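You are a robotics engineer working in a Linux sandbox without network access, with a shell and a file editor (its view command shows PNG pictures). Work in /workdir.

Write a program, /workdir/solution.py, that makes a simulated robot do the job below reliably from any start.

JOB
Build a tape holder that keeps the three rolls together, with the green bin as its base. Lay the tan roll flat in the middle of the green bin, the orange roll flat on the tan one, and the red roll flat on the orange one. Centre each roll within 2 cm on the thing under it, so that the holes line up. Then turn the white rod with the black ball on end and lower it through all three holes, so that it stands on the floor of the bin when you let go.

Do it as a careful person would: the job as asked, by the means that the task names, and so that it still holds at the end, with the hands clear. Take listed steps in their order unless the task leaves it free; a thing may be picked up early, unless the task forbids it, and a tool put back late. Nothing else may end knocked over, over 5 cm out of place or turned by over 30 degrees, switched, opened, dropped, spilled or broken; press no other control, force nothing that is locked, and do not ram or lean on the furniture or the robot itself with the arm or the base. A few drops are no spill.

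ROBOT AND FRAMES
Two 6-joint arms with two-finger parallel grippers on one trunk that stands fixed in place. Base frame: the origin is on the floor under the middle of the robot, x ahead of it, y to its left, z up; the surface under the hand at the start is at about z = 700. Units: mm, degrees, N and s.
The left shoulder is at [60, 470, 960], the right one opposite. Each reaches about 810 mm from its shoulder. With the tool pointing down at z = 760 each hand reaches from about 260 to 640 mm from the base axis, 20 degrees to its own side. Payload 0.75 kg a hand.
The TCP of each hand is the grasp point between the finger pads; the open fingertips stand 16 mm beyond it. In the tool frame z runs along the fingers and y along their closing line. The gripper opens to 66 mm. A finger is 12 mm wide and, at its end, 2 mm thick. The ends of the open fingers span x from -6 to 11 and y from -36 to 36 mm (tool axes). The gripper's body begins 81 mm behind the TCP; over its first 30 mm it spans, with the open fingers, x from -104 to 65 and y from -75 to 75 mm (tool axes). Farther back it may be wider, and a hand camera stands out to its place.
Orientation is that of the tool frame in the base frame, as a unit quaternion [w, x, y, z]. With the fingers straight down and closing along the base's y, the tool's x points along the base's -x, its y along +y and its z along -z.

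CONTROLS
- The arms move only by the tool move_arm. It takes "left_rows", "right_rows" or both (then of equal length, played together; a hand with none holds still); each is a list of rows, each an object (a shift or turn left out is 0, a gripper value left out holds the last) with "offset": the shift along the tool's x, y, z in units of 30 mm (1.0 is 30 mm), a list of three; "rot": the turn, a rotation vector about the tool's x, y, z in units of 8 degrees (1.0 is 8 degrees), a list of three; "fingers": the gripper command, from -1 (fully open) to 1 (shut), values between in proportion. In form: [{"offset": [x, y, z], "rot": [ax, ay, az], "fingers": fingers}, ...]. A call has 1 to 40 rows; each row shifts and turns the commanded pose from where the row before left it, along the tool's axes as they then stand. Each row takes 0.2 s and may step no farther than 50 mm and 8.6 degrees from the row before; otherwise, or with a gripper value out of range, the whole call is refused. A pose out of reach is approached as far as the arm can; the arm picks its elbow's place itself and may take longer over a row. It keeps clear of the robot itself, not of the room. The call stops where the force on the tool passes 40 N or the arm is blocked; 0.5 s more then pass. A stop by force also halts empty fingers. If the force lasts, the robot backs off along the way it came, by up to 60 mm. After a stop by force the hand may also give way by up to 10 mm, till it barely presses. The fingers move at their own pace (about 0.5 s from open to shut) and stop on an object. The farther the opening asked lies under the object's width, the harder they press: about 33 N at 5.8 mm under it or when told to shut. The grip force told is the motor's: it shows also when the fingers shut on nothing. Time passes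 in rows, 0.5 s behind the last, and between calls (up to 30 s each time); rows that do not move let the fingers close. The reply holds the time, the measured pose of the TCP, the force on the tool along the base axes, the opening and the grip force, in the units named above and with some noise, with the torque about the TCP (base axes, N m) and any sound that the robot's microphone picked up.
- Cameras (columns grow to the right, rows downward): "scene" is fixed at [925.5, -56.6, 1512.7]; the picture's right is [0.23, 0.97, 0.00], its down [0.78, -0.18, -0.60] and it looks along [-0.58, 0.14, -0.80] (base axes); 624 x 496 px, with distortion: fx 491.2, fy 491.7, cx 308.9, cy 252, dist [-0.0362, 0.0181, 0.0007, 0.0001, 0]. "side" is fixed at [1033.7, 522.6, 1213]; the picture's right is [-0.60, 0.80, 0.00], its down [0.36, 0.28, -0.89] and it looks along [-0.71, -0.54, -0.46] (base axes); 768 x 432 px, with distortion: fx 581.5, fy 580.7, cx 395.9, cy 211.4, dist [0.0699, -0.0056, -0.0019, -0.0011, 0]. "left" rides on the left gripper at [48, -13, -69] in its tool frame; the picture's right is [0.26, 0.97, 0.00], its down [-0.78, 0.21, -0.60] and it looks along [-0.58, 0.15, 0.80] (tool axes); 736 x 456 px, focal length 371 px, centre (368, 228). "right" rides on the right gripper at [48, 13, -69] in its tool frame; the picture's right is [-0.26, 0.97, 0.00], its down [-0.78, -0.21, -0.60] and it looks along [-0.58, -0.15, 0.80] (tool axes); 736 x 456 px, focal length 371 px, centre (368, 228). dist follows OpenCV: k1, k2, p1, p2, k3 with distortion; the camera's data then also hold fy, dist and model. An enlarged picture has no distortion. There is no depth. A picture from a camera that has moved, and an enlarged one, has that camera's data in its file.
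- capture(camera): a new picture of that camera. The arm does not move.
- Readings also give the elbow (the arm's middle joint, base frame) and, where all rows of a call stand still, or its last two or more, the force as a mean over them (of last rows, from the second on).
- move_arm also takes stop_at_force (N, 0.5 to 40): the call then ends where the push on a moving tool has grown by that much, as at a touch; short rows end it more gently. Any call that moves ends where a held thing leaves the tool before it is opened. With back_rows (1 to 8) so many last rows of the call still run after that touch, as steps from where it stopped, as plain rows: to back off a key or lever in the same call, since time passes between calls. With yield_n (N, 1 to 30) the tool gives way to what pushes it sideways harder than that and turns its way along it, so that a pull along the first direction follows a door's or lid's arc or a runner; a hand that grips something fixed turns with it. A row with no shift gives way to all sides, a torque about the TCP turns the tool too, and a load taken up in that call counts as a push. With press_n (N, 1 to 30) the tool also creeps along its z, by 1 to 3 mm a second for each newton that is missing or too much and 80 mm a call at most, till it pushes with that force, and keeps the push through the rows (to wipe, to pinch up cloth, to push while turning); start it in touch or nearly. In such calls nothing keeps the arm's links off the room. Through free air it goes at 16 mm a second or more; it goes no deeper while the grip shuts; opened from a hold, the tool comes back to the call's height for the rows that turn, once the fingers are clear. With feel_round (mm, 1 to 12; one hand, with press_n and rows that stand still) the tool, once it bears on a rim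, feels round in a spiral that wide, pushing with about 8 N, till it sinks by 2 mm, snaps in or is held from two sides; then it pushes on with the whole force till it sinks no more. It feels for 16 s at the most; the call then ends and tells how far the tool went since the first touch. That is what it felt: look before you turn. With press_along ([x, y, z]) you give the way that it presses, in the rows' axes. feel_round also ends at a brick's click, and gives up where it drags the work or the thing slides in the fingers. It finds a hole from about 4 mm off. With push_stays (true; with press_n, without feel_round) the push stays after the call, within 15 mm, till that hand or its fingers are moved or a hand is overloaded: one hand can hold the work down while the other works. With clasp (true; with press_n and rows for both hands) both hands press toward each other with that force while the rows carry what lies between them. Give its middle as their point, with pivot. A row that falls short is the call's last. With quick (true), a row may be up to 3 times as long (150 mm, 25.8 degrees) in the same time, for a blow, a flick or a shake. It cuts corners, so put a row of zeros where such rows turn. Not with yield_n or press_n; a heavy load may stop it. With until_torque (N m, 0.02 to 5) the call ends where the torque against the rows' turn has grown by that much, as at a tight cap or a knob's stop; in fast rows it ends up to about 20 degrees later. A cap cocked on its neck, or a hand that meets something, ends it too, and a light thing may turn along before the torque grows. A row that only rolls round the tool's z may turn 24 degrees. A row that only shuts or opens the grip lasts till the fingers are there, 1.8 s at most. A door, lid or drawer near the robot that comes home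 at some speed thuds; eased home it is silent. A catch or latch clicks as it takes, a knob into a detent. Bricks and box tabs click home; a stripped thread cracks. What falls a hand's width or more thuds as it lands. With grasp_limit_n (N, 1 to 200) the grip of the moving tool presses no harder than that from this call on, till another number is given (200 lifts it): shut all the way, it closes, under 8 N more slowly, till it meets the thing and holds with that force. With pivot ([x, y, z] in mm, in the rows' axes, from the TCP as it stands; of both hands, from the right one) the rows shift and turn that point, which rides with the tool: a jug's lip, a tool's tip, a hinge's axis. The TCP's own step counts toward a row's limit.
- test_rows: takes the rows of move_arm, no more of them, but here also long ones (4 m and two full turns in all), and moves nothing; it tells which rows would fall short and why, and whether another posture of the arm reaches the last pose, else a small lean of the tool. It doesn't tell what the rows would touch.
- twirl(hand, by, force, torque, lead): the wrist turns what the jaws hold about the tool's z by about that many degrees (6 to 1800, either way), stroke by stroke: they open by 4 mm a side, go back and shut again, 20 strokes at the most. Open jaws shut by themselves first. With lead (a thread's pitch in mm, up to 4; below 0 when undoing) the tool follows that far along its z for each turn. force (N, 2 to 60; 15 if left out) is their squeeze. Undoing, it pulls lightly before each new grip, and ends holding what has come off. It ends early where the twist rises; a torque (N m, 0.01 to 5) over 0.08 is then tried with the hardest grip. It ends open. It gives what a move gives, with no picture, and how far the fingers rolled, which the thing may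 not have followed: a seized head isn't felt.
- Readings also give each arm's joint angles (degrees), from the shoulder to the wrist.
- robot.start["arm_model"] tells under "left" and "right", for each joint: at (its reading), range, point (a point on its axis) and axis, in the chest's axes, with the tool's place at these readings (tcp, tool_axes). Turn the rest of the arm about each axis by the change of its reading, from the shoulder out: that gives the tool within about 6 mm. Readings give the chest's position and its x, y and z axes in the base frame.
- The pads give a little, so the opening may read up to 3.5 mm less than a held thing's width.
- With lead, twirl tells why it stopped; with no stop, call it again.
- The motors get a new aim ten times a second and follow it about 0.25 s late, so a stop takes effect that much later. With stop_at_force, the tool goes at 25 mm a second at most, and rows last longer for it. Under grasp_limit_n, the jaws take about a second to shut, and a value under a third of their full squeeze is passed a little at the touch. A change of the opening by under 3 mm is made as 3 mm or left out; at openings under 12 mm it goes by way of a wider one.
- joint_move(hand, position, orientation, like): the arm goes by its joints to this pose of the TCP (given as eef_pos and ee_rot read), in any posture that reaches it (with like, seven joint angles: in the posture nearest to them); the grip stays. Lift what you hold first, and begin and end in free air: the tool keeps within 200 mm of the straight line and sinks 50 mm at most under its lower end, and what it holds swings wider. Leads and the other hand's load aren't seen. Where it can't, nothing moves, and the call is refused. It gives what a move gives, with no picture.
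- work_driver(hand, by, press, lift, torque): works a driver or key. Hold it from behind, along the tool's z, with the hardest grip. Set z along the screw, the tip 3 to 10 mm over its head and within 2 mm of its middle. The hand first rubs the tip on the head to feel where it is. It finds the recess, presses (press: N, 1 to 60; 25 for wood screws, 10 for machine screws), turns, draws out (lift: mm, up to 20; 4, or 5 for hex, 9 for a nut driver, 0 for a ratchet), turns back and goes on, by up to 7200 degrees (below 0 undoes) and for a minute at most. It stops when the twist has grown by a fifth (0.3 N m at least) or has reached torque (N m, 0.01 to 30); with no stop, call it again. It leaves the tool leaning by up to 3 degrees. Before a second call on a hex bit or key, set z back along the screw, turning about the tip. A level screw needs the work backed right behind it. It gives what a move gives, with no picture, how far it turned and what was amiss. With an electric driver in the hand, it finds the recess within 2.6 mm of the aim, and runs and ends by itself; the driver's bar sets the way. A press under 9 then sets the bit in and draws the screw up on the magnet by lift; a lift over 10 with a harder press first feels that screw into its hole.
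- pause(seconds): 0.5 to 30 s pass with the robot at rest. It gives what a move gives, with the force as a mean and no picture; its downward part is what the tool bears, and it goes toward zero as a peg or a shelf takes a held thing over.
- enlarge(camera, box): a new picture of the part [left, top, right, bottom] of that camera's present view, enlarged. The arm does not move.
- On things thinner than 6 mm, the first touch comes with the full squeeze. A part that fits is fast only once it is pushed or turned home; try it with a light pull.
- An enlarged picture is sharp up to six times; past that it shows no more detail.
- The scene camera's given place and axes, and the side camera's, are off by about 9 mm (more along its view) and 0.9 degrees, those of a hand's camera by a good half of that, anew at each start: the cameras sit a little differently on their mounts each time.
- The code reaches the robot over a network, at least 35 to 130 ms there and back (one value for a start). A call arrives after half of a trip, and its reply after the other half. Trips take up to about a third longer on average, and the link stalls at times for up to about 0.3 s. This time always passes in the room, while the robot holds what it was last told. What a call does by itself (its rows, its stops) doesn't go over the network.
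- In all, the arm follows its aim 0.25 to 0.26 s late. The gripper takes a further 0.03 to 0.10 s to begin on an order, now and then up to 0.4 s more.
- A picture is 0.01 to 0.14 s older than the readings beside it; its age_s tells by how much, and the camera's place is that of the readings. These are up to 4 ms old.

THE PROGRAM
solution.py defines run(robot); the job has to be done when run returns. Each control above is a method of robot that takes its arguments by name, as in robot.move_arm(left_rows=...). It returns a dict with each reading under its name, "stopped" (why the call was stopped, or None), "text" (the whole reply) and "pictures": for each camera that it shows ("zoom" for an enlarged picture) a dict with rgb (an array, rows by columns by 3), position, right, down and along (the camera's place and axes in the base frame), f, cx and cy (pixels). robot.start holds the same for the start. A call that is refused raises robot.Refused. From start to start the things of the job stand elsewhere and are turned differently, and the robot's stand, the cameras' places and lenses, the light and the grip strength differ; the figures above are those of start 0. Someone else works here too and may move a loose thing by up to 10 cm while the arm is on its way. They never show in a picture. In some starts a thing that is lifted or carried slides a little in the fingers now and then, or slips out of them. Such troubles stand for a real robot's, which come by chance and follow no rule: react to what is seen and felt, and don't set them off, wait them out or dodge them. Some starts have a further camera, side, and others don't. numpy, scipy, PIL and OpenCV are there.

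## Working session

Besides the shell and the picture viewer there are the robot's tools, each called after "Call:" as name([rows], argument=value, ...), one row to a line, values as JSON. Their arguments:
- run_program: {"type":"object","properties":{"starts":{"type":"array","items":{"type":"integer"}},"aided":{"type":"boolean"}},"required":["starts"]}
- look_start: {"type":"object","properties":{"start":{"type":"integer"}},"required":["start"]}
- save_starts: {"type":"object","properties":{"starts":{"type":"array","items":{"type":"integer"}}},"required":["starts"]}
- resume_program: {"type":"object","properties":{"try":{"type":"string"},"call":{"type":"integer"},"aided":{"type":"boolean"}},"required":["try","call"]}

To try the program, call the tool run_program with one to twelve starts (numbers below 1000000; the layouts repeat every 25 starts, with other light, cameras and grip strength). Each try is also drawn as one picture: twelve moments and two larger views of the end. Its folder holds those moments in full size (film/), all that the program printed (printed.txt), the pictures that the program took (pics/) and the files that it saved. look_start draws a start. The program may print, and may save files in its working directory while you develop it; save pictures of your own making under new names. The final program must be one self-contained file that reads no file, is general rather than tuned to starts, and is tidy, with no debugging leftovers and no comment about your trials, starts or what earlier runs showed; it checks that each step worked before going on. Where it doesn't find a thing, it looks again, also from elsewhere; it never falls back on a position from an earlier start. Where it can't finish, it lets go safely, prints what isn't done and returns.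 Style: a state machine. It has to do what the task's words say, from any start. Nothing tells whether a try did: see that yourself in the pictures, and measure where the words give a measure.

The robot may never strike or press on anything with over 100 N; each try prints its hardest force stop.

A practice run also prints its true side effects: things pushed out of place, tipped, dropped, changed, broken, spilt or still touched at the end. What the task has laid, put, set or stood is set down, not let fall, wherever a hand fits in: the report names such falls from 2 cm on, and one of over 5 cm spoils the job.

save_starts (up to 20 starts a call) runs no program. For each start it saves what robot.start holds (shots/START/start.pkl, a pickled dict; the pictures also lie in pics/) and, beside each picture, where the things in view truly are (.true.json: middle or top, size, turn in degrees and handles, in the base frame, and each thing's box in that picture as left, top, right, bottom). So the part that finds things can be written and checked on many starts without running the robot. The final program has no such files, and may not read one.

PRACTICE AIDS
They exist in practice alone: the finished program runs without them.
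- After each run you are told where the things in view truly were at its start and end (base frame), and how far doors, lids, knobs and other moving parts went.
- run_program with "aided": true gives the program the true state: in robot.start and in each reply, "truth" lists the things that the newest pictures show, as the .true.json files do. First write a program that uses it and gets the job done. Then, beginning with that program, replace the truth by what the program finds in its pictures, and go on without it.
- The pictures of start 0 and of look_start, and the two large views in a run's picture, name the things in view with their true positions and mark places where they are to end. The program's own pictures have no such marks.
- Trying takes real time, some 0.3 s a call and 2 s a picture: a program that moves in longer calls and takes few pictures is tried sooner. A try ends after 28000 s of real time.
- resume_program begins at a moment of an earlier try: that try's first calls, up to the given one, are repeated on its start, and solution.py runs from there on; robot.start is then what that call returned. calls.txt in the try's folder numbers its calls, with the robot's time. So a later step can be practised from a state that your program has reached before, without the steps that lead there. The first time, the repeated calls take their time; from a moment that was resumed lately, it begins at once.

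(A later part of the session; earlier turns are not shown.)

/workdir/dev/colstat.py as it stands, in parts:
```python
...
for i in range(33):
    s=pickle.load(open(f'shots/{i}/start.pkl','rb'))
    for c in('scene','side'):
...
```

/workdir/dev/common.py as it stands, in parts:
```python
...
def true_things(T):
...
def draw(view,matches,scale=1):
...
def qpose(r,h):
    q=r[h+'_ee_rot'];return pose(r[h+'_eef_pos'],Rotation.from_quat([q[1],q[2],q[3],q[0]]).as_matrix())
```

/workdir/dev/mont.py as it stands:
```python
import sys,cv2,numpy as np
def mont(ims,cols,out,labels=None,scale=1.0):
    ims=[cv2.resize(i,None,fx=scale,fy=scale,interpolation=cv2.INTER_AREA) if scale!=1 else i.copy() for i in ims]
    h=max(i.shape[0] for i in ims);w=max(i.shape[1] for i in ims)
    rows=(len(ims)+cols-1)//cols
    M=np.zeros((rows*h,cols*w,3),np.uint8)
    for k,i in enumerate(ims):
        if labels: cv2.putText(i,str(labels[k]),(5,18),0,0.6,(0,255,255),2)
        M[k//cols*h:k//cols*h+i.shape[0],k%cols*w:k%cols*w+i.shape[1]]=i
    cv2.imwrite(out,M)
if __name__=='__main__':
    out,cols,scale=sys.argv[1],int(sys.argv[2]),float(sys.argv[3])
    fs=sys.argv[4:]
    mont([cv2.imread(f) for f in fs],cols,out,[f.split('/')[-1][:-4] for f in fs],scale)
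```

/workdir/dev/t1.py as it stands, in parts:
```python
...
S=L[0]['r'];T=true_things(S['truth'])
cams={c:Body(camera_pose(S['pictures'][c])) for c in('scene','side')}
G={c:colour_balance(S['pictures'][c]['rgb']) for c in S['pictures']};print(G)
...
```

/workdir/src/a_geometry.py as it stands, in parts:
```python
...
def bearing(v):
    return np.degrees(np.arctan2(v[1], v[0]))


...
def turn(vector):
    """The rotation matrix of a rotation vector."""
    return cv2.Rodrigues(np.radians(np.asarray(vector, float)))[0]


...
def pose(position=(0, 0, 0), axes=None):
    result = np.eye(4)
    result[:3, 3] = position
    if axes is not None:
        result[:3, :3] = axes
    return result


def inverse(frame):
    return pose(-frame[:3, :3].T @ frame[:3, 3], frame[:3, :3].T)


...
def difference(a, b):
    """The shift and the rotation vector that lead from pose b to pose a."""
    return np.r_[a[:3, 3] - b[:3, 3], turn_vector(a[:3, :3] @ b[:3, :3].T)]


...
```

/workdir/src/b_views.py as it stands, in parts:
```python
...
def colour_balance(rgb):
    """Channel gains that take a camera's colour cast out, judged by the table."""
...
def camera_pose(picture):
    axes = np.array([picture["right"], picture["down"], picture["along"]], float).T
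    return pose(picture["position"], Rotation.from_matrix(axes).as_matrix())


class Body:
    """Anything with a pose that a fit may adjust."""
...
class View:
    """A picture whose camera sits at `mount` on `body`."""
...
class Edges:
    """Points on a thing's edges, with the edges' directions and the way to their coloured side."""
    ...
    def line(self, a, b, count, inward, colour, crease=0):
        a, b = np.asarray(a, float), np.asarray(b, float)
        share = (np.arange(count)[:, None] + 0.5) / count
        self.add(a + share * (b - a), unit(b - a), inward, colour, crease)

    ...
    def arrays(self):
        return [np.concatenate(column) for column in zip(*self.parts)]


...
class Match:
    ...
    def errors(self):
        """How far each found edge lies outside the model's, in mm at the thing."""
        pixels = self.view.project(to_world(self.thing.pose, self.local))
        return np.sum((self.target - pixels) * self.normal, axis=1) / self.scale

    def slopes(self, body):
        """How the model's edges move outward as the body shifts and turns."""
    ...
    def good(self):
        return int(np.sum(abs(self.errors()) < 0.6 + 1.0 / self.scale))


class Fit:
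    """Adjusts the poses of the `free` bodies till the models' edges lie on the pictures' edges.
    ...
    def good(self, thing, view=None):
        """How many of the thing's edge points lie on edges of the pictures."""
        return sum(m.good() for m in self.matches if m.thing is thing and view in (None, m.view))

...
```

View /workdir/dev/a.png

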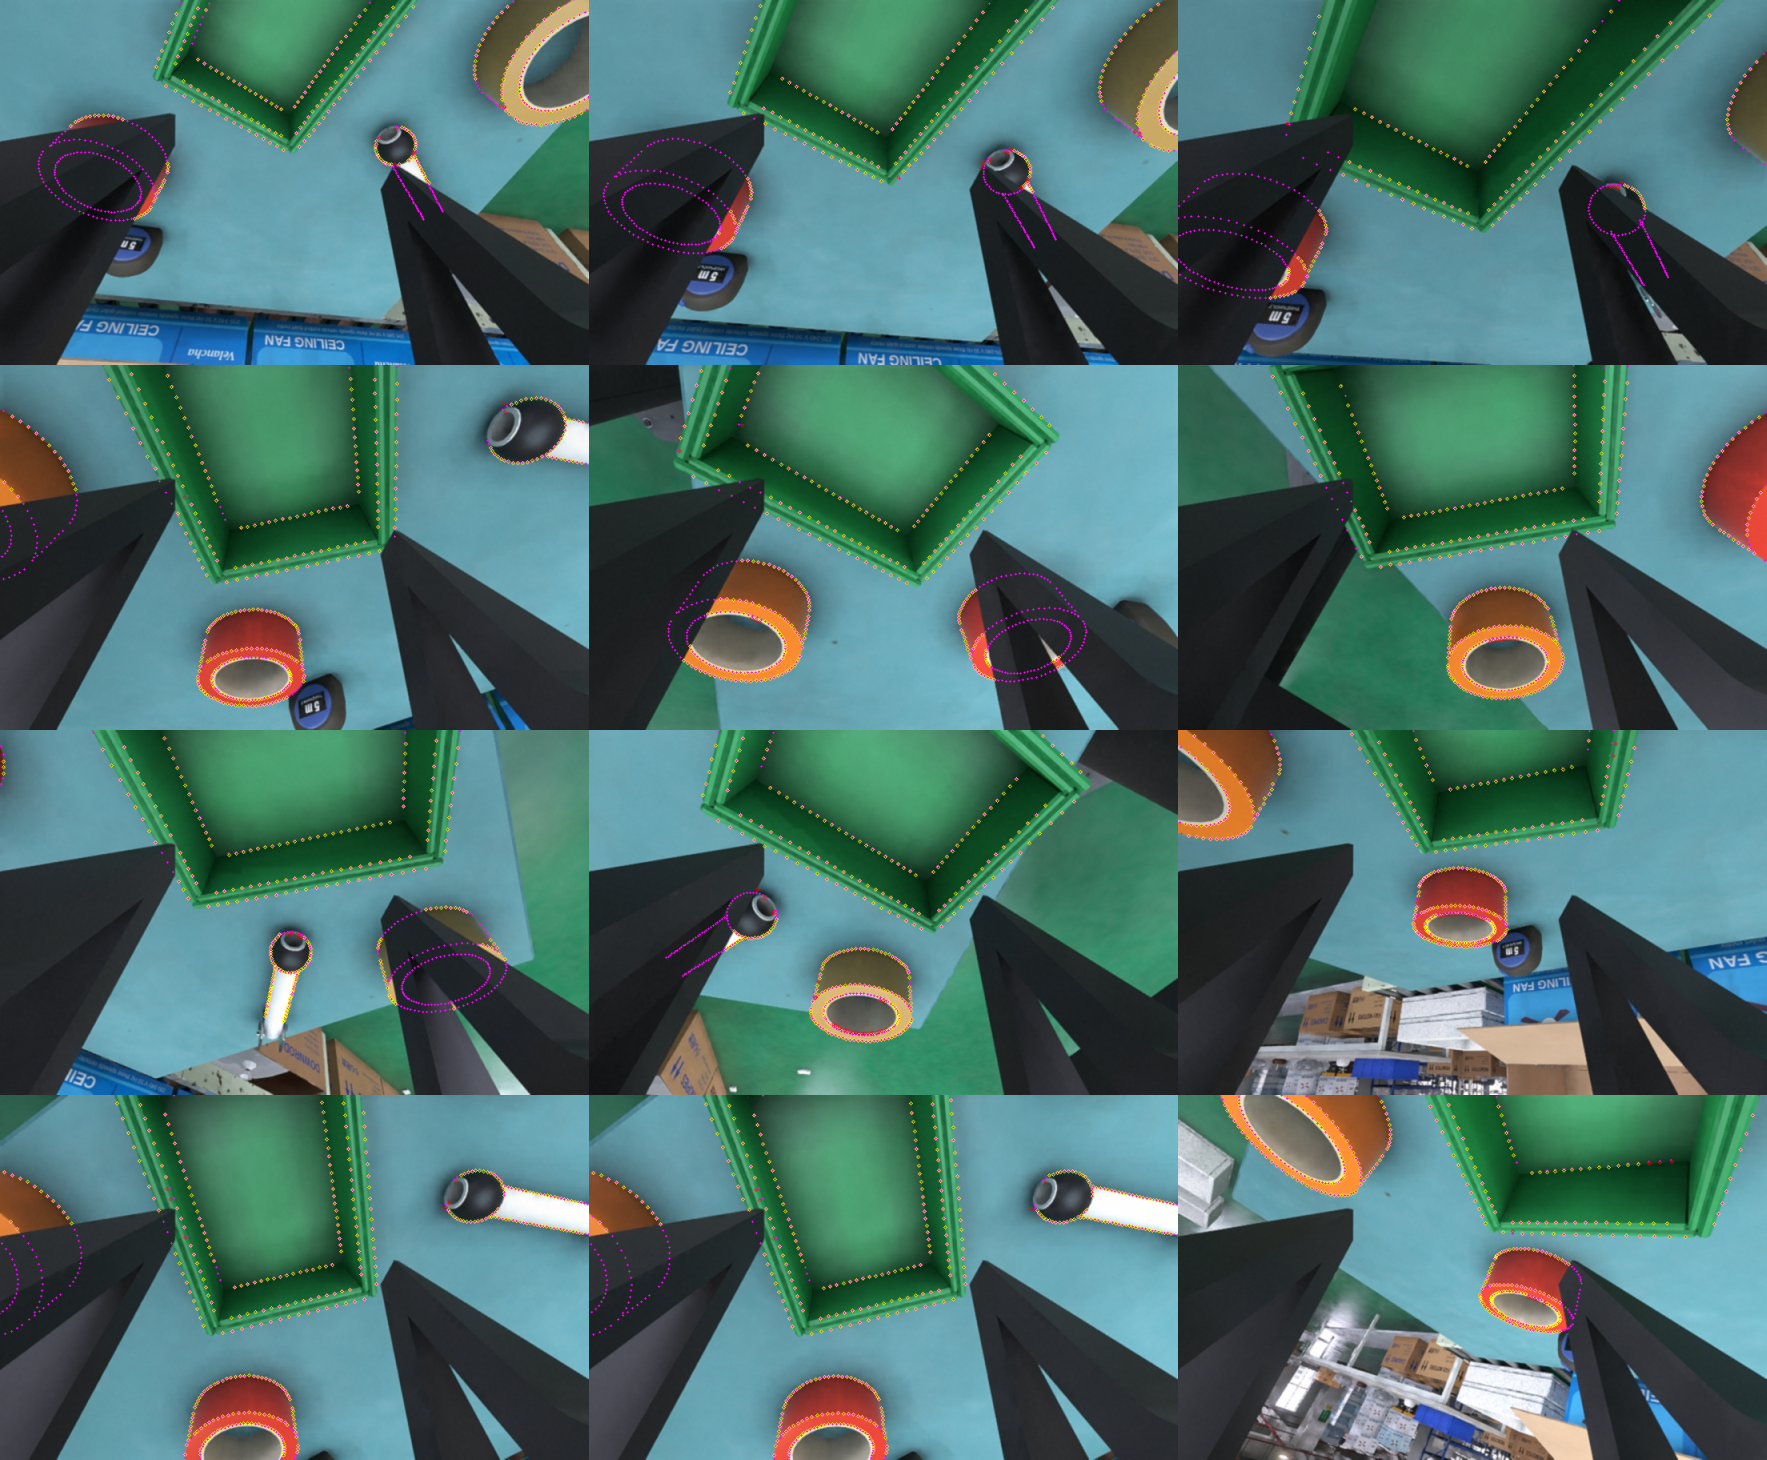

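```bash
cd /workdir && cat > src/c_kin.py <<'E'

# ---------------------------------------------------------------- arm kinematics

def about_y(angle):
    c, s = np.cos(np.radians(angle)), np.sin(np.radians(angle))
    return np.array([[c, 0, s], [0, 1, 0], [-s, 0, c]])


def about_z(angle):
    c, s = np.cos(np.radians(angle)), np.sin(np.radians(angle))
    return np.array([[c, -s, 0], [s, c, 0], [0, 0, 1]])


class Chain:
    """One arm's joints: swing, shoulder, elbow, forearm roll, wrist bend and wrist roll."""

    UPPER, OFFSET, FOREARM, HAND = 300.0, 59.55, 300.0, 199.8
    MOVING = [0, 1, 3, 4, 5, 6]

    def __init__(self, start, hand):
        model = start["arm_model"][hand]
        self.shoulder = np.array(start["chest position"]) + model["point"][1]
        self.sense = np.array([1, 1, 1, 1, 1, 1.0])
        self.sense[[0, 3, 5]] = np.sign(model["axis"][0][2])
        self.low, self.high = np.array(model["range"])[self.MOVING].T

    def joints(self, reading):
        return np.array(reading)[self.MOVING] * self.sense

    def links(self, joints):
        """The elbow, the wrist and the tool's pose."""
        axes = about_z(joints[0]) @ about_y(joints[1])
        elbow = self.shoulder + axes @ [self.OFFSET, 0, self.UPPER]
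        axes = axes @ about_y(joints[2])
        wrist = elbow + axes[:, 2] * self.FOREARM
        axes = axes @ about_z(joints[3]) @ about_y(joints[4]) @ about_z(joints[5])
        return elbow, wrist, pose(wrist + axes[:, 2] * self.HAND, axes)

    def forward(self, joints):
        return self.links(joints)[2]

    def solve(self, tool):
        """The joint angles, elbow up and wrist bent forward, and how much reach is to spare."""
        arm = tool[:3, 3] - tool[:3, 2] * self.HAND - self.shoulder
        upper, span = np.hypot(self.UPPER, self.OFFSET), np.linalg.norm(arm)
        spare = upper + self.FOREARM - span
        bend = np.arccos(np.clip((span ** 2 - upper ** 2 - self.FOREARM ** 2) / (2 * upper * self.FOREARM), -1, 1))
        lift = np.arctan2(self.FOREARM * np.sin(bend), upper + self.FOREARM * np.cos(bend))
        kink = np.arctan2(self.OFFSET, self.UPPER)
        swing = bearing(arm)
        shoulder = np.degrees(np.arctan2(np.hypot(arm[0], arm[1]), arm[2]) - lift - kink)
        elbow = np.degrees(bend + kink)
        rest = (about_z(swing) @ about_y(shoulder + elbow)).T @ tool[:3, :3]
        roll = bearing(rest[:, 2])
        wrist = np.degrees(np.arccos(np.clip(rest[2, 2], -1, 1)))
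        spin = bearing(((about_z(roll) @ about_y(wrist)).T @ rest)[:, 0])
        return np.array([swing, shoulder, elbow, roll, wrist, spin]), spare

    def jacobian(self, joints):
        """Shift and turn of the tool for one degree of each joint."""
        here = self.forward(joints)
        return np.array([difference(self.forward(joints + 0.01 * step), here) / 0.01 for step in np.eye(6)]).T

E
cat > dev/t2.py <<'E'
exec(open('/workdir/dev/common.py').read())
L=pickle.load(open('runs/004_start0/log.pkl','rb'))
S=L[0]['r'];K=Chain(S,'left')
fix=np.eye(3);n=0
for e in L:
    if e['tag'] not in('go','small','start'): continue
    r=e['r'];q=K.joints(r['left_joint angles']);P=qpose(r,'left')
    c=pose(*e['cmd']['left'])
    n+=1
    if n in(12,13):
        cc=pose(c[:3,3],P[:3,:3]);fix=c[:3,:3].T@turn([20.9,21.5,0]).T@c[:3,:3] if n==13 else fix
    qc,sp=K.solve(c);qm,_=K.solve(P)
    J=K.jacobian(q);tau=J.T@np.r_[np.array(r['left_force'])/1000,np.radians(r['left_moment'])]/np.radians(1)
    print(e['tag'],'fk',difference(K.forward(q),P)[:3],'q',qm,'qc-q',(qc-qm) if n<12 else '','tau',tau)
E
python3 dev/t2.py
```

```text
start fk [-0.03  0.1  -0.01] q [-29.57   9.33  95.96   0.12  75.44 -29.37] qc-q [0. 0. 0. 0. 0. 0.] tau [0.08 0.11 0.24 0.04 0.08 0.01]
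go fk [-0.43  0.27 -0.21] q [-29.51   9.3   95.96   0.02  75.41 -29.29] qc-q [-0.06  0.03 -0.    0.1   0.03 -0.08] tau [-0.11  0.2   0.69  0.05  0.3  -0.02]
go fk [-0.4  -0.16 -0.56] q [-47.59  40.5   52.88   0.09  86.38 -47.6 ] qc-q [-0.09  0.77 -1.   -0.09  0.48 -0.09] tau [0.52 2.52 6.01 0.13 4.36 0.05]
go fk [ 0.11 -0.14 -0.29] q [-47.61  42.87  57.79   0.02  78.86 -47.61] qc-q [-0.08  0.1   0.61 -0.02 -0.23 -0.07] tau [ 0.05 -2.86 -2.5  -0.05 -0.68 -0.  ]
go fk [0.21 0.18 0.06] q [-47.67  45.75  62.     0.11  71.68 -47.7 ] qc-q [-0.01  0.41  0.31 -0.11 -0.15  0.02] tau [-0.04 -2.96 -2.2  -0.08 -0.36  0.01]
go fk [ 0.1  -0.17  0.18] q [-47.6   45.11  58.63   0.2   78.52  -3.23] qc-q [-0.09 -2.14 -0.23 -0.2   0.11  0.55] tau [ 0.38  4.21  2.25  0.25 -0.27 -0.03]
go fk [0.19 0.01 0.44] q [-47.7   44.86  58.18   0.36  78.93  41.57] qc-q [ 0.02 -1.89  0.22 -0.36 -0.3   0.74] tau [ 0.06  3.65  2.64 -0.06  0.37 -0.05]
go fk [ 0.07  0.03 -0.45] q [-47.72  44.78  58.05   0.44  79.08  86.65] qc-q [ 0.04 -1.81  0.35 -0.44 -0.45  0.67] tau [-0.51  4.16  3.36 -0.09  0.77  0.01]
go fk [ 0.04 -0.22  0.22] q [-47.68  44.67  57.82   0.19  79.03 -92.28] qc-q [ 0.   -1.7   0.58 -0.19 -0.4  -0.4 ] tau [ 0.05  1.31 -0.3   0.16 -1.09  0.05]
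go fk [-0.01 -0.15 -0.28] q [ -47.67   44.54   57.96    0.06   78.88 -137.36] qc-q [-0.01 -1.57  0.44 -0.06 -0.25 -0.32] tau [ 0.14  0.7  -1.45  0.17 -1.69  0.04]
go fk [ 0.25  0.06 -0.09] q [-48.23  29.26  89.26   2.74  38.26  -5.13] qc-q [ 0.06 -1.78  0.56 -0.55 -0.5   0.52] tau [-0.84  0.43 -4.63  0.01 -2.84  0.09]
go fk [-0.22  0.03 -0.36] q [-47.69  65.96  15.1   -0.1  114.    -2.65] qc-q  tau [-0.01 -0.5   0.86  0.1   1.94 -0.05]
go fk [-0.12 -0.07 -0.36] q [-47.69  65.61  15.81  -0.1  113.64  -2.65] qc-q  tau [-0.04 -0.61  0.14  0.04  0.75 -0.04]
go fk [-0.37  0.25 -0.78] q [-39.58  29.43  93.02 -38.49  38.    37.55] qc-q  tau [ 1.27  1.1  -3.91 -0.34 -2.49  0.04]
go fk [-0.27 -0.15 -0.01] q [-48.09  26.78  94.98   3.44  30.34 -50.51] qc-q  tau [ 0.89  3.75  3.87  0.    1.3  -0.07]
small fk [ 0.23 -0.09 -0.14] q [-48.14  26.73  94.71   3.53  30.5  -50.73] qc-q  tau [0.12 2.9  3.35 0.07 1.28 0.08]
small fk [-0.22 -0.14 -0.44] q [-48.03  26.76  94.19   3.42  30.83 -50.53] qc-q  tau [-0.36  3.29  3.85 -0.06  1.33  0.05]
small fk [-0.31  0.22 -1.01] q [-47.81  26.71  94.08   3.01  30.86 -49.89] qc-q  tau [0.02 2.95 3.11 0.02 1.   0.04]
small fk [-0.08 -0.57  0.35] q [-47.66  26.69  93.88   2.86  31.08 -49.62] qc-q  tau [-0.37  2.63  3.65 -0.04  1.34  0.04]
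small fk [-0.02 -0.14  0.07] q [-47.48  26.69  93.43   2.53  31.28 -49.19] qc-q  tau [-0.43  2.89  4.29 -0.06  1.71  0.04]
small fk [ 0.26 -0.45  0.39] q [-47.47  26.69  93.37   2.53  31.34 -49.18] qc-q  tau [ 0.1   1.09  1.03 -0.03  0.35 -0.03]
small fk [ 0.4  -0.24  0.4 ] q [-47.53  26.68  93.42   2.8   31.23 -49.56] qc-q  tau [ 0.59 -0.62 -3.36  0.08 -1.57 -0.05]
small fk [0.11 0.11 0.04] q [-47.73  26.68  93.56   3.    31.09 -49.91] qc-q  tau [ 0.64 -0.83 -3.39  0.04 -1.55 -0.09]
small fk [-0.24 -0.43  0.07] q [-47.9   26.68  94.06   3.37  30.85 -50.47] qc-q  tau [-0.43 -0.3  -3.65 -0.16 -1.83 -0.1 ]
small fk [-0.06 -0.02 -0.15] q [-48.01  26.64  94.51   3.28  30.51 -50.41] qc-q  tau [ 0.74 -0.7  -3.93  0.12 -1.88 -0.04]
small fk [ 0.01  0.43 -0.66] q [-48.04  26.64  94.82   3.36  30.4  -50.64] qc-q  tau [-0.26  0.22 -3.58 -0.01 -1.87 -0.01]
small fk [-0.09 -0.04 -0.67] q [-48.03  26.6   95.46   3.41  30.03 -50.44] qc-q  tau [-0.61  0.73 -3.71  0.03 -2.03  0.08]
small fk [-0.72 -0.14  0.01] q [-47.84  26.63  95.49   3.16  29.88 -50.19] qc-q  tau [-0.58  0.12 -4.04  0.01 -2.1   0.03]
small fk [ 0.42 -0.1   0.57] q [-47.74  26.63  95.85   3.06  29.7  -50.02] qc-q  tau [-0.17  0.52 -4.29  0.13 -2.34  0.08]
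small fk [ 0.33 -0.21  0.8 ] q [-47.51  26.51  96.38   2.83  29.28 -49.52] qc-q  tau [-0.55  0.72 -4.09 -0.   -2.24  0.04]
small fk [ 0.23 -0.21  0.26] q [-47.5   26.47  96.43   2.82  29.27 -49.51] qc-q  tau [-0.05  1.75 -1.61  0.01 -1.09  0.01]
small fk [ 0.33 -0.01 -0.04] q [-47.56  26.44  96.42   2.99  29.29 -49.92] qc-q  tau [ 0.36  2.72  1.21 -0.06 -0.   -0.08]
small fk [-0.27 -0.23 -0.54] q [-47.63  26.42  95.95   2.84  29.54 -49.75] qc-q  tau [ 0.66  3.06  3.09  0.    0.93 -0.07]
small fk [ 0.13 -0.07  0.49] q [-47.87  26.43  95.54   3.03  29.94 -50.12] qc-q  tau [ 0.55  3.56  3.44 -0.06  1.04 -0.09]
small fk [ 0.26 -0.39  0.46] q [-48.15  26.4   95.28   3.6   30.11 -50.81] qc-q  tau [ 0.5   2.99  3.57 -0.02  1.24 -0.03]
small fk [-0.13 -0.01 -0.17] q [-48.12  26.38  95.21   3.45  30.27 -50.78] qc-q  tau [ 0.31  2.27  1.13  0.02 -0.01 -0.01]
small fk [ 0.32 -0.1   0.16] q [-48.15  26.37  95.19   3.59  30.54 -50.91] qc-q  tau [-0.28  3.05  1.94 -0.12  0.24 -0.02]
small fk [0.33 0.02 0.44] q [-48.16  26.31  95.18   3.59  30.61 -50.91] qc-q  tau [ 0.11  2.02 -1.44 -0.04 -1.51 -0.05]
small fk [-0.05 -0.64  0.41] q [-48.18  26.08  95.21   3.56  30.66 -50.79] qc-q  tau [-0.13  1.63 -2.44 -0.01 -2.02  0.  ]
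small fk [-0.21 -0.27 -0.23] q [-48.16  25.75  95.24   3.37  30.86 -50.62] qc-q  tau [ 0.22  1.56 -3.03  0.08 -2.36  0.01]
small fk [-0.4  -0.24 -0.16] q [-48.14  25.69  95.21   3.34  30.97 -50.58] qc-q  tau [ 0.48  2.07 -0.57  0.08 -0.95 -0.  ]
small fk [-0.3  -0.24 -0.36] q [-48.15  25.66  95.21   3.35  30.99 -50.59] qc-q  tau [ 0.08  1.67  0.06 -0.   -0.27 -0.02]
small fk [-0.3  -0.04 -0.56] q [-48.2   25.64  95.23   3.57  30.92 -50.8 ] qc-q  tau [ 0.32  1.8   1.45  0.02  0.74 -0.01]
small fk [-0.03 -0.11 -0.18] q [-48.19  25.66  95.13   3.42  30.88 -50.69] qc-q  tau [ 0.37  1.09  1.77 -0.03  1.09 -0.07]
small fk [-0.06 -0.18 -0.1 ] q [-48.16  25.65  95.08   3.27  30.69 -50.55] qc-q  tau [ 0.58  1.22  3.8  -0.02  2.27 -0.07]
```

```bash
cd /workdir && cat > dev/t3.py <<'E'
exec(open('/workdir/dev/common.py').read())
from scipy.optimize import least_squares
def lines(p,w):
    xa,xb,t0,sa,sb,sy,y0=p; out=[]
    for s in(-1,1):
        y=s*(w/2+y0)
        out.append(([xb,y+s*t0,16],[xb+sb*45,y+s*(t0+sy*45),16-45],[-1,-s,0],20))
        out.append(([xa,y,16],[xb,y,16],[0,s,-1],8))
        out.append(([xa,y,16],[xa-sa*45,y,16-45],[1,s,0],20))
    return out
class Fingers(Body):
    radius=100;name='f'
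    def __init__(s,p,w): super().__init__(np.eye(4));s.p=p;s.w=w
    def edges(s,eye):
        E=Edges()
        for a,b,i,n in lines(s.p,s.w): E.line(a,b,n,i,'black')
        return E
    def solid(s,P): return np.zeros(P.shape[:-1],bool)
data=[]
for i in range(33):
    s=pickle.load(open(f'shots/{i}/start.pkl','rb'))
    for h in HANDS:
        pic=s['pictures'][h];m=inverse(qpose(s,h))@camera_pose(pic)
        data.append((pic,m,s[h+'_width'],h,i))
for h in HANDS:
    M=np.array([d[1] for d in data if d[3]==h]);print(h,M.mean(0).round(4),M.std(0).round(3),set((d[0]['f'],d[0]['cx'],d[0]['cy']) for d in data if d[3]==h))
p=np.array([-5,5,1.5,.15,.15,.3,0.])
views=[View(d[0],Body(d[1]),np.ones(3,np.float32)) for d in data]
for it in range(6):
    Ms=[];D=[]
    for d,v in zip(data,views):
        v.body.pose=d[1].copy();f=Fingers(p,d[2])
        F=Fit([(v,f)],{v.body:[3,3,3,.3,.3,.3]},[12,6,3,1.5]);Ms.append(F.matches[0]);D.append(difference(v.body.pose,d[1]))
    D=np.array(D)
    # joint linear update of model parameters
    n=len(data);A=[];b=[]
    for k,(m,d) in enumerate(zip(Ms,data)):
        base=Fingers(p,d[2]).edges(0).arrays()[0];idx=[np.argmin(np.linalg.norm(base-l,axis=1)) for l in m.local]
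        e=m.errors();sl=m.slopes(m.view.body);push=-sl[:,:3]
        dp=np.array([np.sum((Fingers(p+1e-3*u,d[2]).edges(0).arrays()[0]-base)[idx]/1e-3*push,1) for u in np.eye(len(p))]).T
        w=1/(1+(e/0.4)**2)/0.2
        row=np.zeros((len(e),6*n+len(p)));row[:,6*k:6*k+6]=sl;row[:,6*n:]=dp
        A.append(row*w[:,None]);b.append(e*w)
    pr=np.tile(1/np.array([3,3,3,.3,.3,.3]),n)
    A.append(np.c_[np.diag(pr),np.zeros((6*n,len(p)))]);b.append(-D.ravel()*pr)
    A.append(np.c_[np.zeros((len(p),6*n)),np.diag([.01]*6+[100])]);b.append(np.zeros(len(p)))
    x=np.linalg.lstsq(np.vstack(A),np.concatenate(b),rcond=None)[0];p=p+x[6*n:]
    print(p.round(3).tolist(),'mean',D.mean(0),'sd',D.std(0),'res',np.median([np.median(abs(m.errors())) for m in Ms]).round(3),min(m.good() for m in Ms))
print(D[:2],[m.good() for m in Ms])
mont([draw(m.view,[m]) for m in Ms[:6]],3,'dev/a.png',scale=0.8)
E
python3 dev/t3.py
```

```text
left [[  0.26  -0.78  -0.58  47.77]
 [  0.97   0.21   0.15 -12.58]
 [ -0.    -0.6    0.8  -68.91]
 [  0.     0.     0.     1.  ]] [[0.   0.   0.   0.65]
 [0.   0.   0.   0.51]
 [0.   0.   0.   0.33]
 [0.   0.   0.   0.  ]] {(370.9, 368.0, 228.0)}
right [[ -0.26  -0.78  -0.58  47.83]
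 [  0.97  -0.21  -0.15  12.62]
 [  0.    -0.6    0.8  -69.61]
 [  0.     0.     0.     1.  ]] [[0.   0.   0.   0.73]
 [0.   0.   0.   0.74]
 [0.   0.   0.   0.18]
 [0.   0.   0.   0.  ]] {(370.9, 368.0, 228.0)}
[-1.573, 9.153, -0.149, 0.153, 0.184, 0.341, -0.002] mean [-3.68 -0.46 -1.63 -0.   -0.05  0.  ] sd [3.42 2.62 2.28 0.05 0.04 0.04] res 0.44 28
[-1.454, 9.651, -2.027, 0.157, 0.219, 0.36, -0.004] mean [-0.52 -0.36 -1.1  -0.    0.03  0.  ] sd [3.48 2.73 2.77 0.05 0.04 0.05] res 0.378 35
[-1.517, 9.685, -2.579, 0.164, 0.228, 0.351, -0.006] mean [-0.01 -0.36 -0.67 -0.    0.02  0.01] sd [3.49 2.76 3.43 0.09 0.06 0.11] res 0.167 40
[-1.43, 9.786, -2.832, 0.171, 0.23, 0.347, -0.008] mean [-0.07 -0.33 -0.44 -0.    0.    0.01] sd [3.49 2.74 3.48 0.11 0.06 0.12] res 0.159 39
[-1.322, 9.875, -2.971, 0.177, 0.229, 0.349, -0.009] mean [-0.09 -0.31 -0.26 -0.   -0.    0.01] sd [3.49 2.73 3.47 0.11 0.06 0.13] res 0.159 39
[-1.261, 9.92, -3.088, 0.181, 0.229, 0.351, -0.01] mean [-0.07 -0.3  -0.17 -0.   -0.    0.01] sd [3.51 2.72 3.52 0.11 0.06 0.13] res 0.16 39
[[ 1.09  2.41  6.71  0.04  0.07 -0.02]
 [-0.37  1.08 -5.62  0.   -0.01 -0.09]] [85, 90, 91, 85, 92, 89, 73, 66, 66, 76, 75, 90, 70, 90, 89, 92, 92, 80, 81, 89, 88, 70, 75, 91, 64, 91, 90, 78, 74, 70, 85, 79, 87, 85, 90, 77, 71, 62, 60, 75, 39, 91, 85, 79, 87, 89, 75, 68, 78, 64, 70, 89, 93, 91, 89, 74, 88, 64, 54, 81, 57, 72, 61, 77, 89, 74]
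```

View /workdir/dev/a.png

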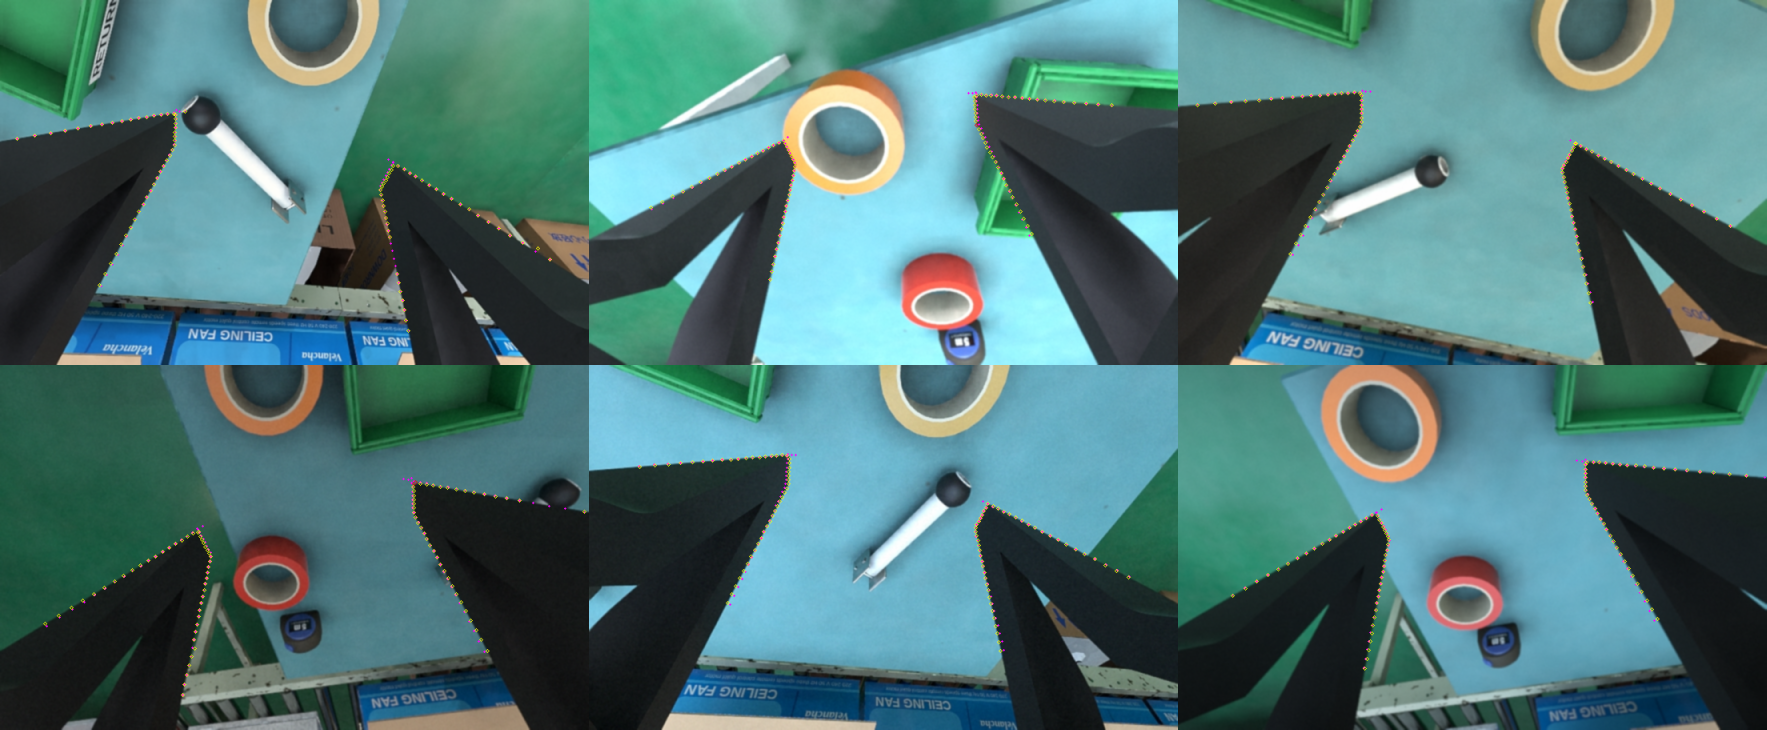

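```bash
cd /workdir && sed -i 's/^p=np.array(\[-5,5,1.5,.15,.15,.3,0.\])/p=np.array([-1.2,8,1.5,.18,.23,.35,0.])/; s/np.diag(\[.01\]\*6+\[100\])/np.diag([.01,.01,100,.01,.01,.01,100])/; s/for it in range(6)/for it in range(8)/' dev/t3.py && cat >> dev/t3.py <<'E'
L=pickle.load(open('runs/004_start0/log.pkl','rb'))
H=[e for e in L if e['tag']=='cap'];Ms=[]
for e in H[::2]+H[13:15]:
    b=Body(views[0].body.pose);v=View(e['r']['pictures']['left'],b,np.ones(3,np.float32));w=e['last']['left_width']
    F=Fit([(v,Fingers(p,w))],{b:[3,3,3,.3,.3,.3]},[3,1.5]);m=F.matches[0];Ms.append(m)
    print(w,difference(b.pose,data[0][1]),m.good(),F.doubt[b])
mont([draw(m.view,[m]) for m in Ms[-2:]],2,'dev/a.png',scale=1)
E
python3 dev/t3.py | tail -17
```

```text
[-1.356, 8.481, 1.471, 0.188, 0.24, 0.311, -0.005] mean [-0.14 -0.34 -0.1  -0.   -0.    0.02] sd [3.64 2.75 3.83 0.09 0.08 0.11] res 0.15 47
[-1.337, 8.493, 1.465, 0.189, 0.239, 0.313, -0.006] mean [-0.14 -0.34 -0.07 -0.   -0.    0.02] sd [3.64 2.75 3.84 0.09 0.08 0.11] res 0.151 47
[-1.327, 8.5, 1.459, 0.19, 0.239, 0.314, -0.007] mean [-0.13 -0.33 -0.05 -0.   -0.    0.02] sd [3.65 2.75 3.84 0.09 0.08 0.11] res 0.148 47
[-1.319, 8.506, 1.453, 0.19, 0.239, 0.314, -0.007] mean [-0.13 -0.33 -0.04 -0.   -0.    0.02] sd [3.65 2.75 3.85 0.09 0.08 0.11] res 0.146 47
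[[ 1.07  2.26  7.42 -0.02  0.09  0.07]
 [-0.41  1.19 -5.73  0.06 -0.02 -0.18]] [86, 94, 91, 87, 92, 90, 79, 75, 73, 79, 85, 93, 78, 91, 90, 93, 90, 87, 84, 92, 88, 78, 82, 91, 77, 89, 92, 83, 82, 76, 88, 84, 89, 88, 94, 84, 78, 76, 71, 81, 47, 90, 84, 88, 90, 93, 81, 75, 87, 67, 85, 89, 96, 93, 94, 79, 89, 69, 57, 89, 64, 77, 73, 79, 90, 79]
65.9 [0.97 2.39 7.73 0.02 0.12 0.12] 92 [0.34 0.5  0.55 0.25 0.28 0.24]
65.9 [0.96 2.4  7.74 0.02 0.12 0.11] 90 [0.34 0.5  0.55 0.25 0.28 0.24]
65.9 [0.99 2.4  7.75 0.03 0.11 0.11] 89 [0.34 0.5  0.55 0.25 0.28 0.24]
65.9 [0.96 2.41 7.73 0.02 0.12 0.12] 90 [0.34 0.5  0.55 0.25 0.28 0.24]
65.9 [0.98 2.38 7.72 0.01 0.12 0.12] 91 [0.34 0.5  0.55 0.25 0.28 0.24]
65.9 [0.97 2.4  7.72 0.02 0.12 0.12] 93 [0.34 0.5  0.55 0.25 0.28 0.24]
65.9 [0.99 2.37 7.7  0.01 0.12 0.12] 91 [0.34 0.5  0.55 0.25 0.28 0.24]
32.9 [0.47 2.16 7.87 0.   0.16 0.05] 77 [0.52 0.49 1.01 0.27 0.29 0.28]
65.9 [0.98 2.37 7.7  0.01 0.13 0.11] 92 [0.34 0.5  0.54 0.25 0.28 0.24]
0.0 [ 0.97  2.2   7.36 -0.03  0.13  0.07] 35 [1.42 0.63 2.67 0.3  0.3  0.3 ]
32.9 [0.47 2.16 7.87 0.   0.16 0.05] 77 [0.52 0.49 1.01 0.27 0.29 0.28]
```

View /workdir/dev/a.png

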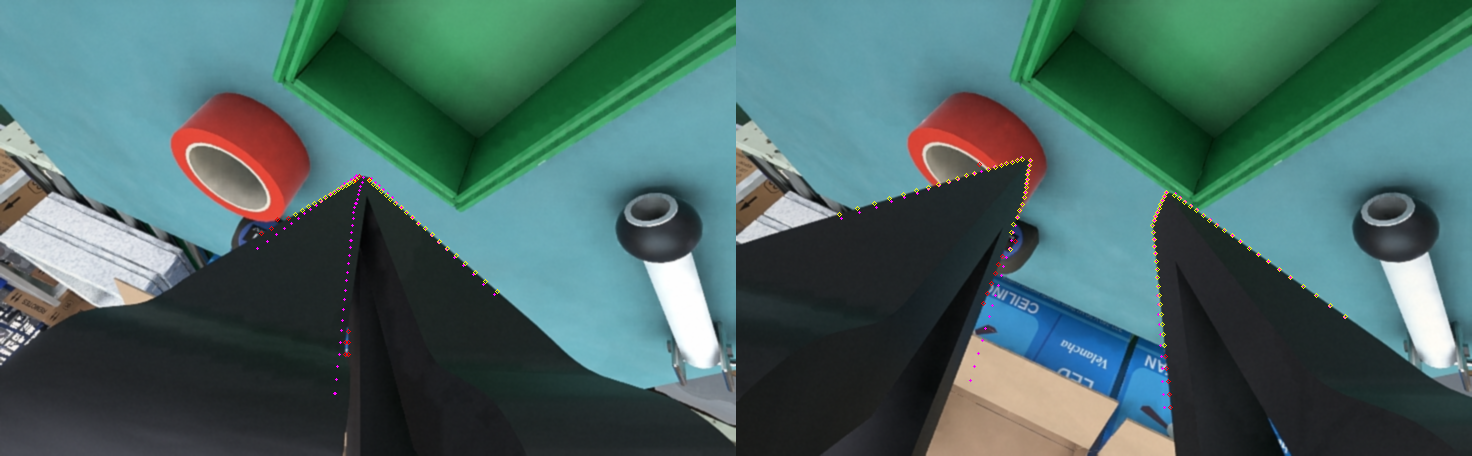

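```bash
cd /workdir && cat >> src/b_views.py <<'E'

class Fingers(Body):
    """The outlines of the two fingers as the hand's own camera sees them, in the tool frame."""

    name, radius = "fingers", 80.0

    def __init__(self, opening):
        super().__init__(np.eye(4))
        self.opening = opening

    def edges(self, eye):
        edges = Edges()
        for side in (-1, 1):
            y = side * self.opening / 2
            edges.line([8.5, y + side * 1.45, 16], [17.1, y + side * 15.6, -29], 20, [-1, -side, 0], "black")
            edges.line([-1.3, y, 16], [8.5, y, 16], 8, [0, side, -1], "black")
            edges.line([-1.3, y, 16], [-12.1, y, -29], 20, [1, side, 0], "black")
        return edges

    def solid(self, points):
        return np.zeros(points.shape[:-1], bool)

E
cat > dev/t4.py <<'E'
exec(open('/workdir/dev/common.py').read())
from scipy.optimize import least_squares
L=pickle.load(open('runs/004_start0/log.pkl','rb'))
S=L[0]['r'];T=true_things(S['truth']);K=Chain(S,'left');h='left'
G=colour_balance(S['pictures'][h]['rgb'])
mb=Body(inverse(qpose(S,h))@camera_pose(S['pictures'][h]))
Fit([(View(S['pictures'][h],mb,G),Fingers(65.9))],{mb:[3.5]*3+[.3]*3},[12,6,3,1.5])
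D=[]
for pic,r in [(S['pictures'][h],S)]+[(e['r']['pictures'][h],e['last']) for e in L if e['tag']=='cap']:
    tcp=qpose(r,h);b=Body(tcp);v=View(pic,b,G,mb.pose)
    F=Fit([(v,o) for o in T.values()],{b:[10,10,10,4,4,4]},[40,25,12,6,3,2],T.values())
    D.append((K.solve(tcp)[0],tcp,b.pose))
def res(x):
    out=[]
    for q,tcp,tr in D:
        out.append(difference(K.forward(q+x[:6])@pose(x[6:9],turn(x[9:12])),tr)*[1,1,1,4,4,4])
    return np.r_[np.ravel(out),x[6:9]*.5,x[9:12]*2]
x=least_squares(res,np.zeros(12)).x;print(x)
for (q,tcp,tr),r in zip(D,res(x)[:-6].reshape(-1,6)): print(q,difference(tr,tcp),r/[1,1,1,4,4,4])
E
python3 dev/t4.py
```

```text
[-1.48 -0.04  0.13  3.64 -0.68 -0.48  0.94 -0.7   1.59 -0.71 -0.3   0.  ]
[-29.57   9.33  95.96   0.12  75.44 -29.37] [-6.58 -7.03 -4.12  5.08 -4.8  -0.6 ] [ 8.45  7.19  2.48 -1.59  2.26 -1.35]
[-47.59  40.5   52.88   0.09  86.38 -47.6 ] [ 0.73 -1.98 -1.69  2.54 -3.06 -1.22] [-1.16 -1.11  0.17  0.12 -0.36 -0.01]
[-47.61  42.87  57.79   0.02  78.86 -47.61] [ 0.54 -3.57 -0.62  2.41 -3.06 -1.71] [-1.23  0.28 -0.91  0.2  -0.32  0.03]
[-47.67  45.75  62.     0.11  71.68 -47.7 ] [-0.22 -3.21 -0.34  2.22 -2.79 -2.12] [-0.78 -0.36 -1.18  0.31 -0.52  0.01]
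[-47.6   45.11  58.63   0.2   78.52  -3.23] [-0.17 -2.62 -1.81  2.2  -3.56 -1.87] [-0.65  0.32  0.28 -0.02 -0.21 -0.06]
[-47.7   44.86  58.18   0.36  78.93  41.57] [ 0.5  -2.08 -1.75  1.68 -3.51 -1.85] [-0.83  0.52  0.32 -0.09 -0.26 -0.04]
[-47.72  44.78  58.05   0.44  79.08  86.65] [ 1.34 -2.49 -1.48  1.43 -3.12 -1.78] [-0.79  1.12  0.12 -0.25 -0.22 -0.08]
[-47.68  44.67  57.82   0.19  79.03 -92.28] [-0.31 -4.15 -1.56  2.59 -3.05 -2.13] [0.41 0.46 0.   0.03 0.25 0.34]
[ -47.67   44.54   57.96    0.06   78.88 -137.36] [ 0.29 -3.94 -1.67  2.35 -2.68 -2.07] [ 0.68  0.44  0.13 -0.13  0.32  0.29]
[-48.23  29.26  89.26   2.74  38.26  -5.13] [-3.31 -5.61 -0.59  1.94 -3.24 -2.7 ] [-0.7  -0.36 -0.19 -0.23 -0.09  0.14]
[-47.69  65.96  15.1   -0.1  114.    -2.65] [-1.18 -2.86 -1.98  2.13 -3.63 -0.74] [-0.53  0.21  0.18  0.15 -0.26  0.08]
[-47.69  65.61  15.81  -0.1  113.64  -2.65] [-1.18 -2.73 -2.06  2.16 -3.58 -0.73] [-0.5   0.1   0.26  0.12 -0.31  0.05]
[-39.58  29.43  93.02 -38.49  38.    37.55] [-6.33 -3.19 -5.33  2.56 -2.99 -2.29] [-1.07 -0.32 -0.07 -0.2   0.15  0.03]
[-48.09  26.78  94.98   3.44  30.34 -50.51] [-4.55 -7.58 -0.26  2.13 -2.7  -2.76] [-0.37 -0.16 -0.07 -0.09 -0.1   0.08]
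[-48.15  26.8   94.75   3.78  30.56 -50.81] [-4.6  -7.58 -0.14  2.13 -2.74 -2.71] [-0.3  -0.18 -0.17 -0.1  -0.07  0.04]
[-48.13  26.78  94.73   3.62  30.51 -50.67] [-4.67 -7.46 -0.25  2.2  -2.82 -2.69] [-0.24 -0.29 -0.06 -0.16  0.02  0.02]
[-48.01  26.64  94.51   3.28  30.51 -50.41] [-4.23 -7.61  0.02  2.24 -2.74 -2.58] [-0.71 -0.15 -0.35 -0.18 -0.07 -0.06]
[-48.15  26.4   95.28   3.6   30.11 -50.81] [-4.56 -7.64 -0.13  2.11 -2.72 -2.7 ] [-0.39 -0.14 -0.18 -0.08 -0.08  0.03]
[-48.16  25.65  95.08   3.27  30.69 -50.55] [-4.44 -7.67  0.05  2.28 -2.84 -2.62] [-0.44 -0.02 -0.37 -0.23  0.02  0.  ]
```

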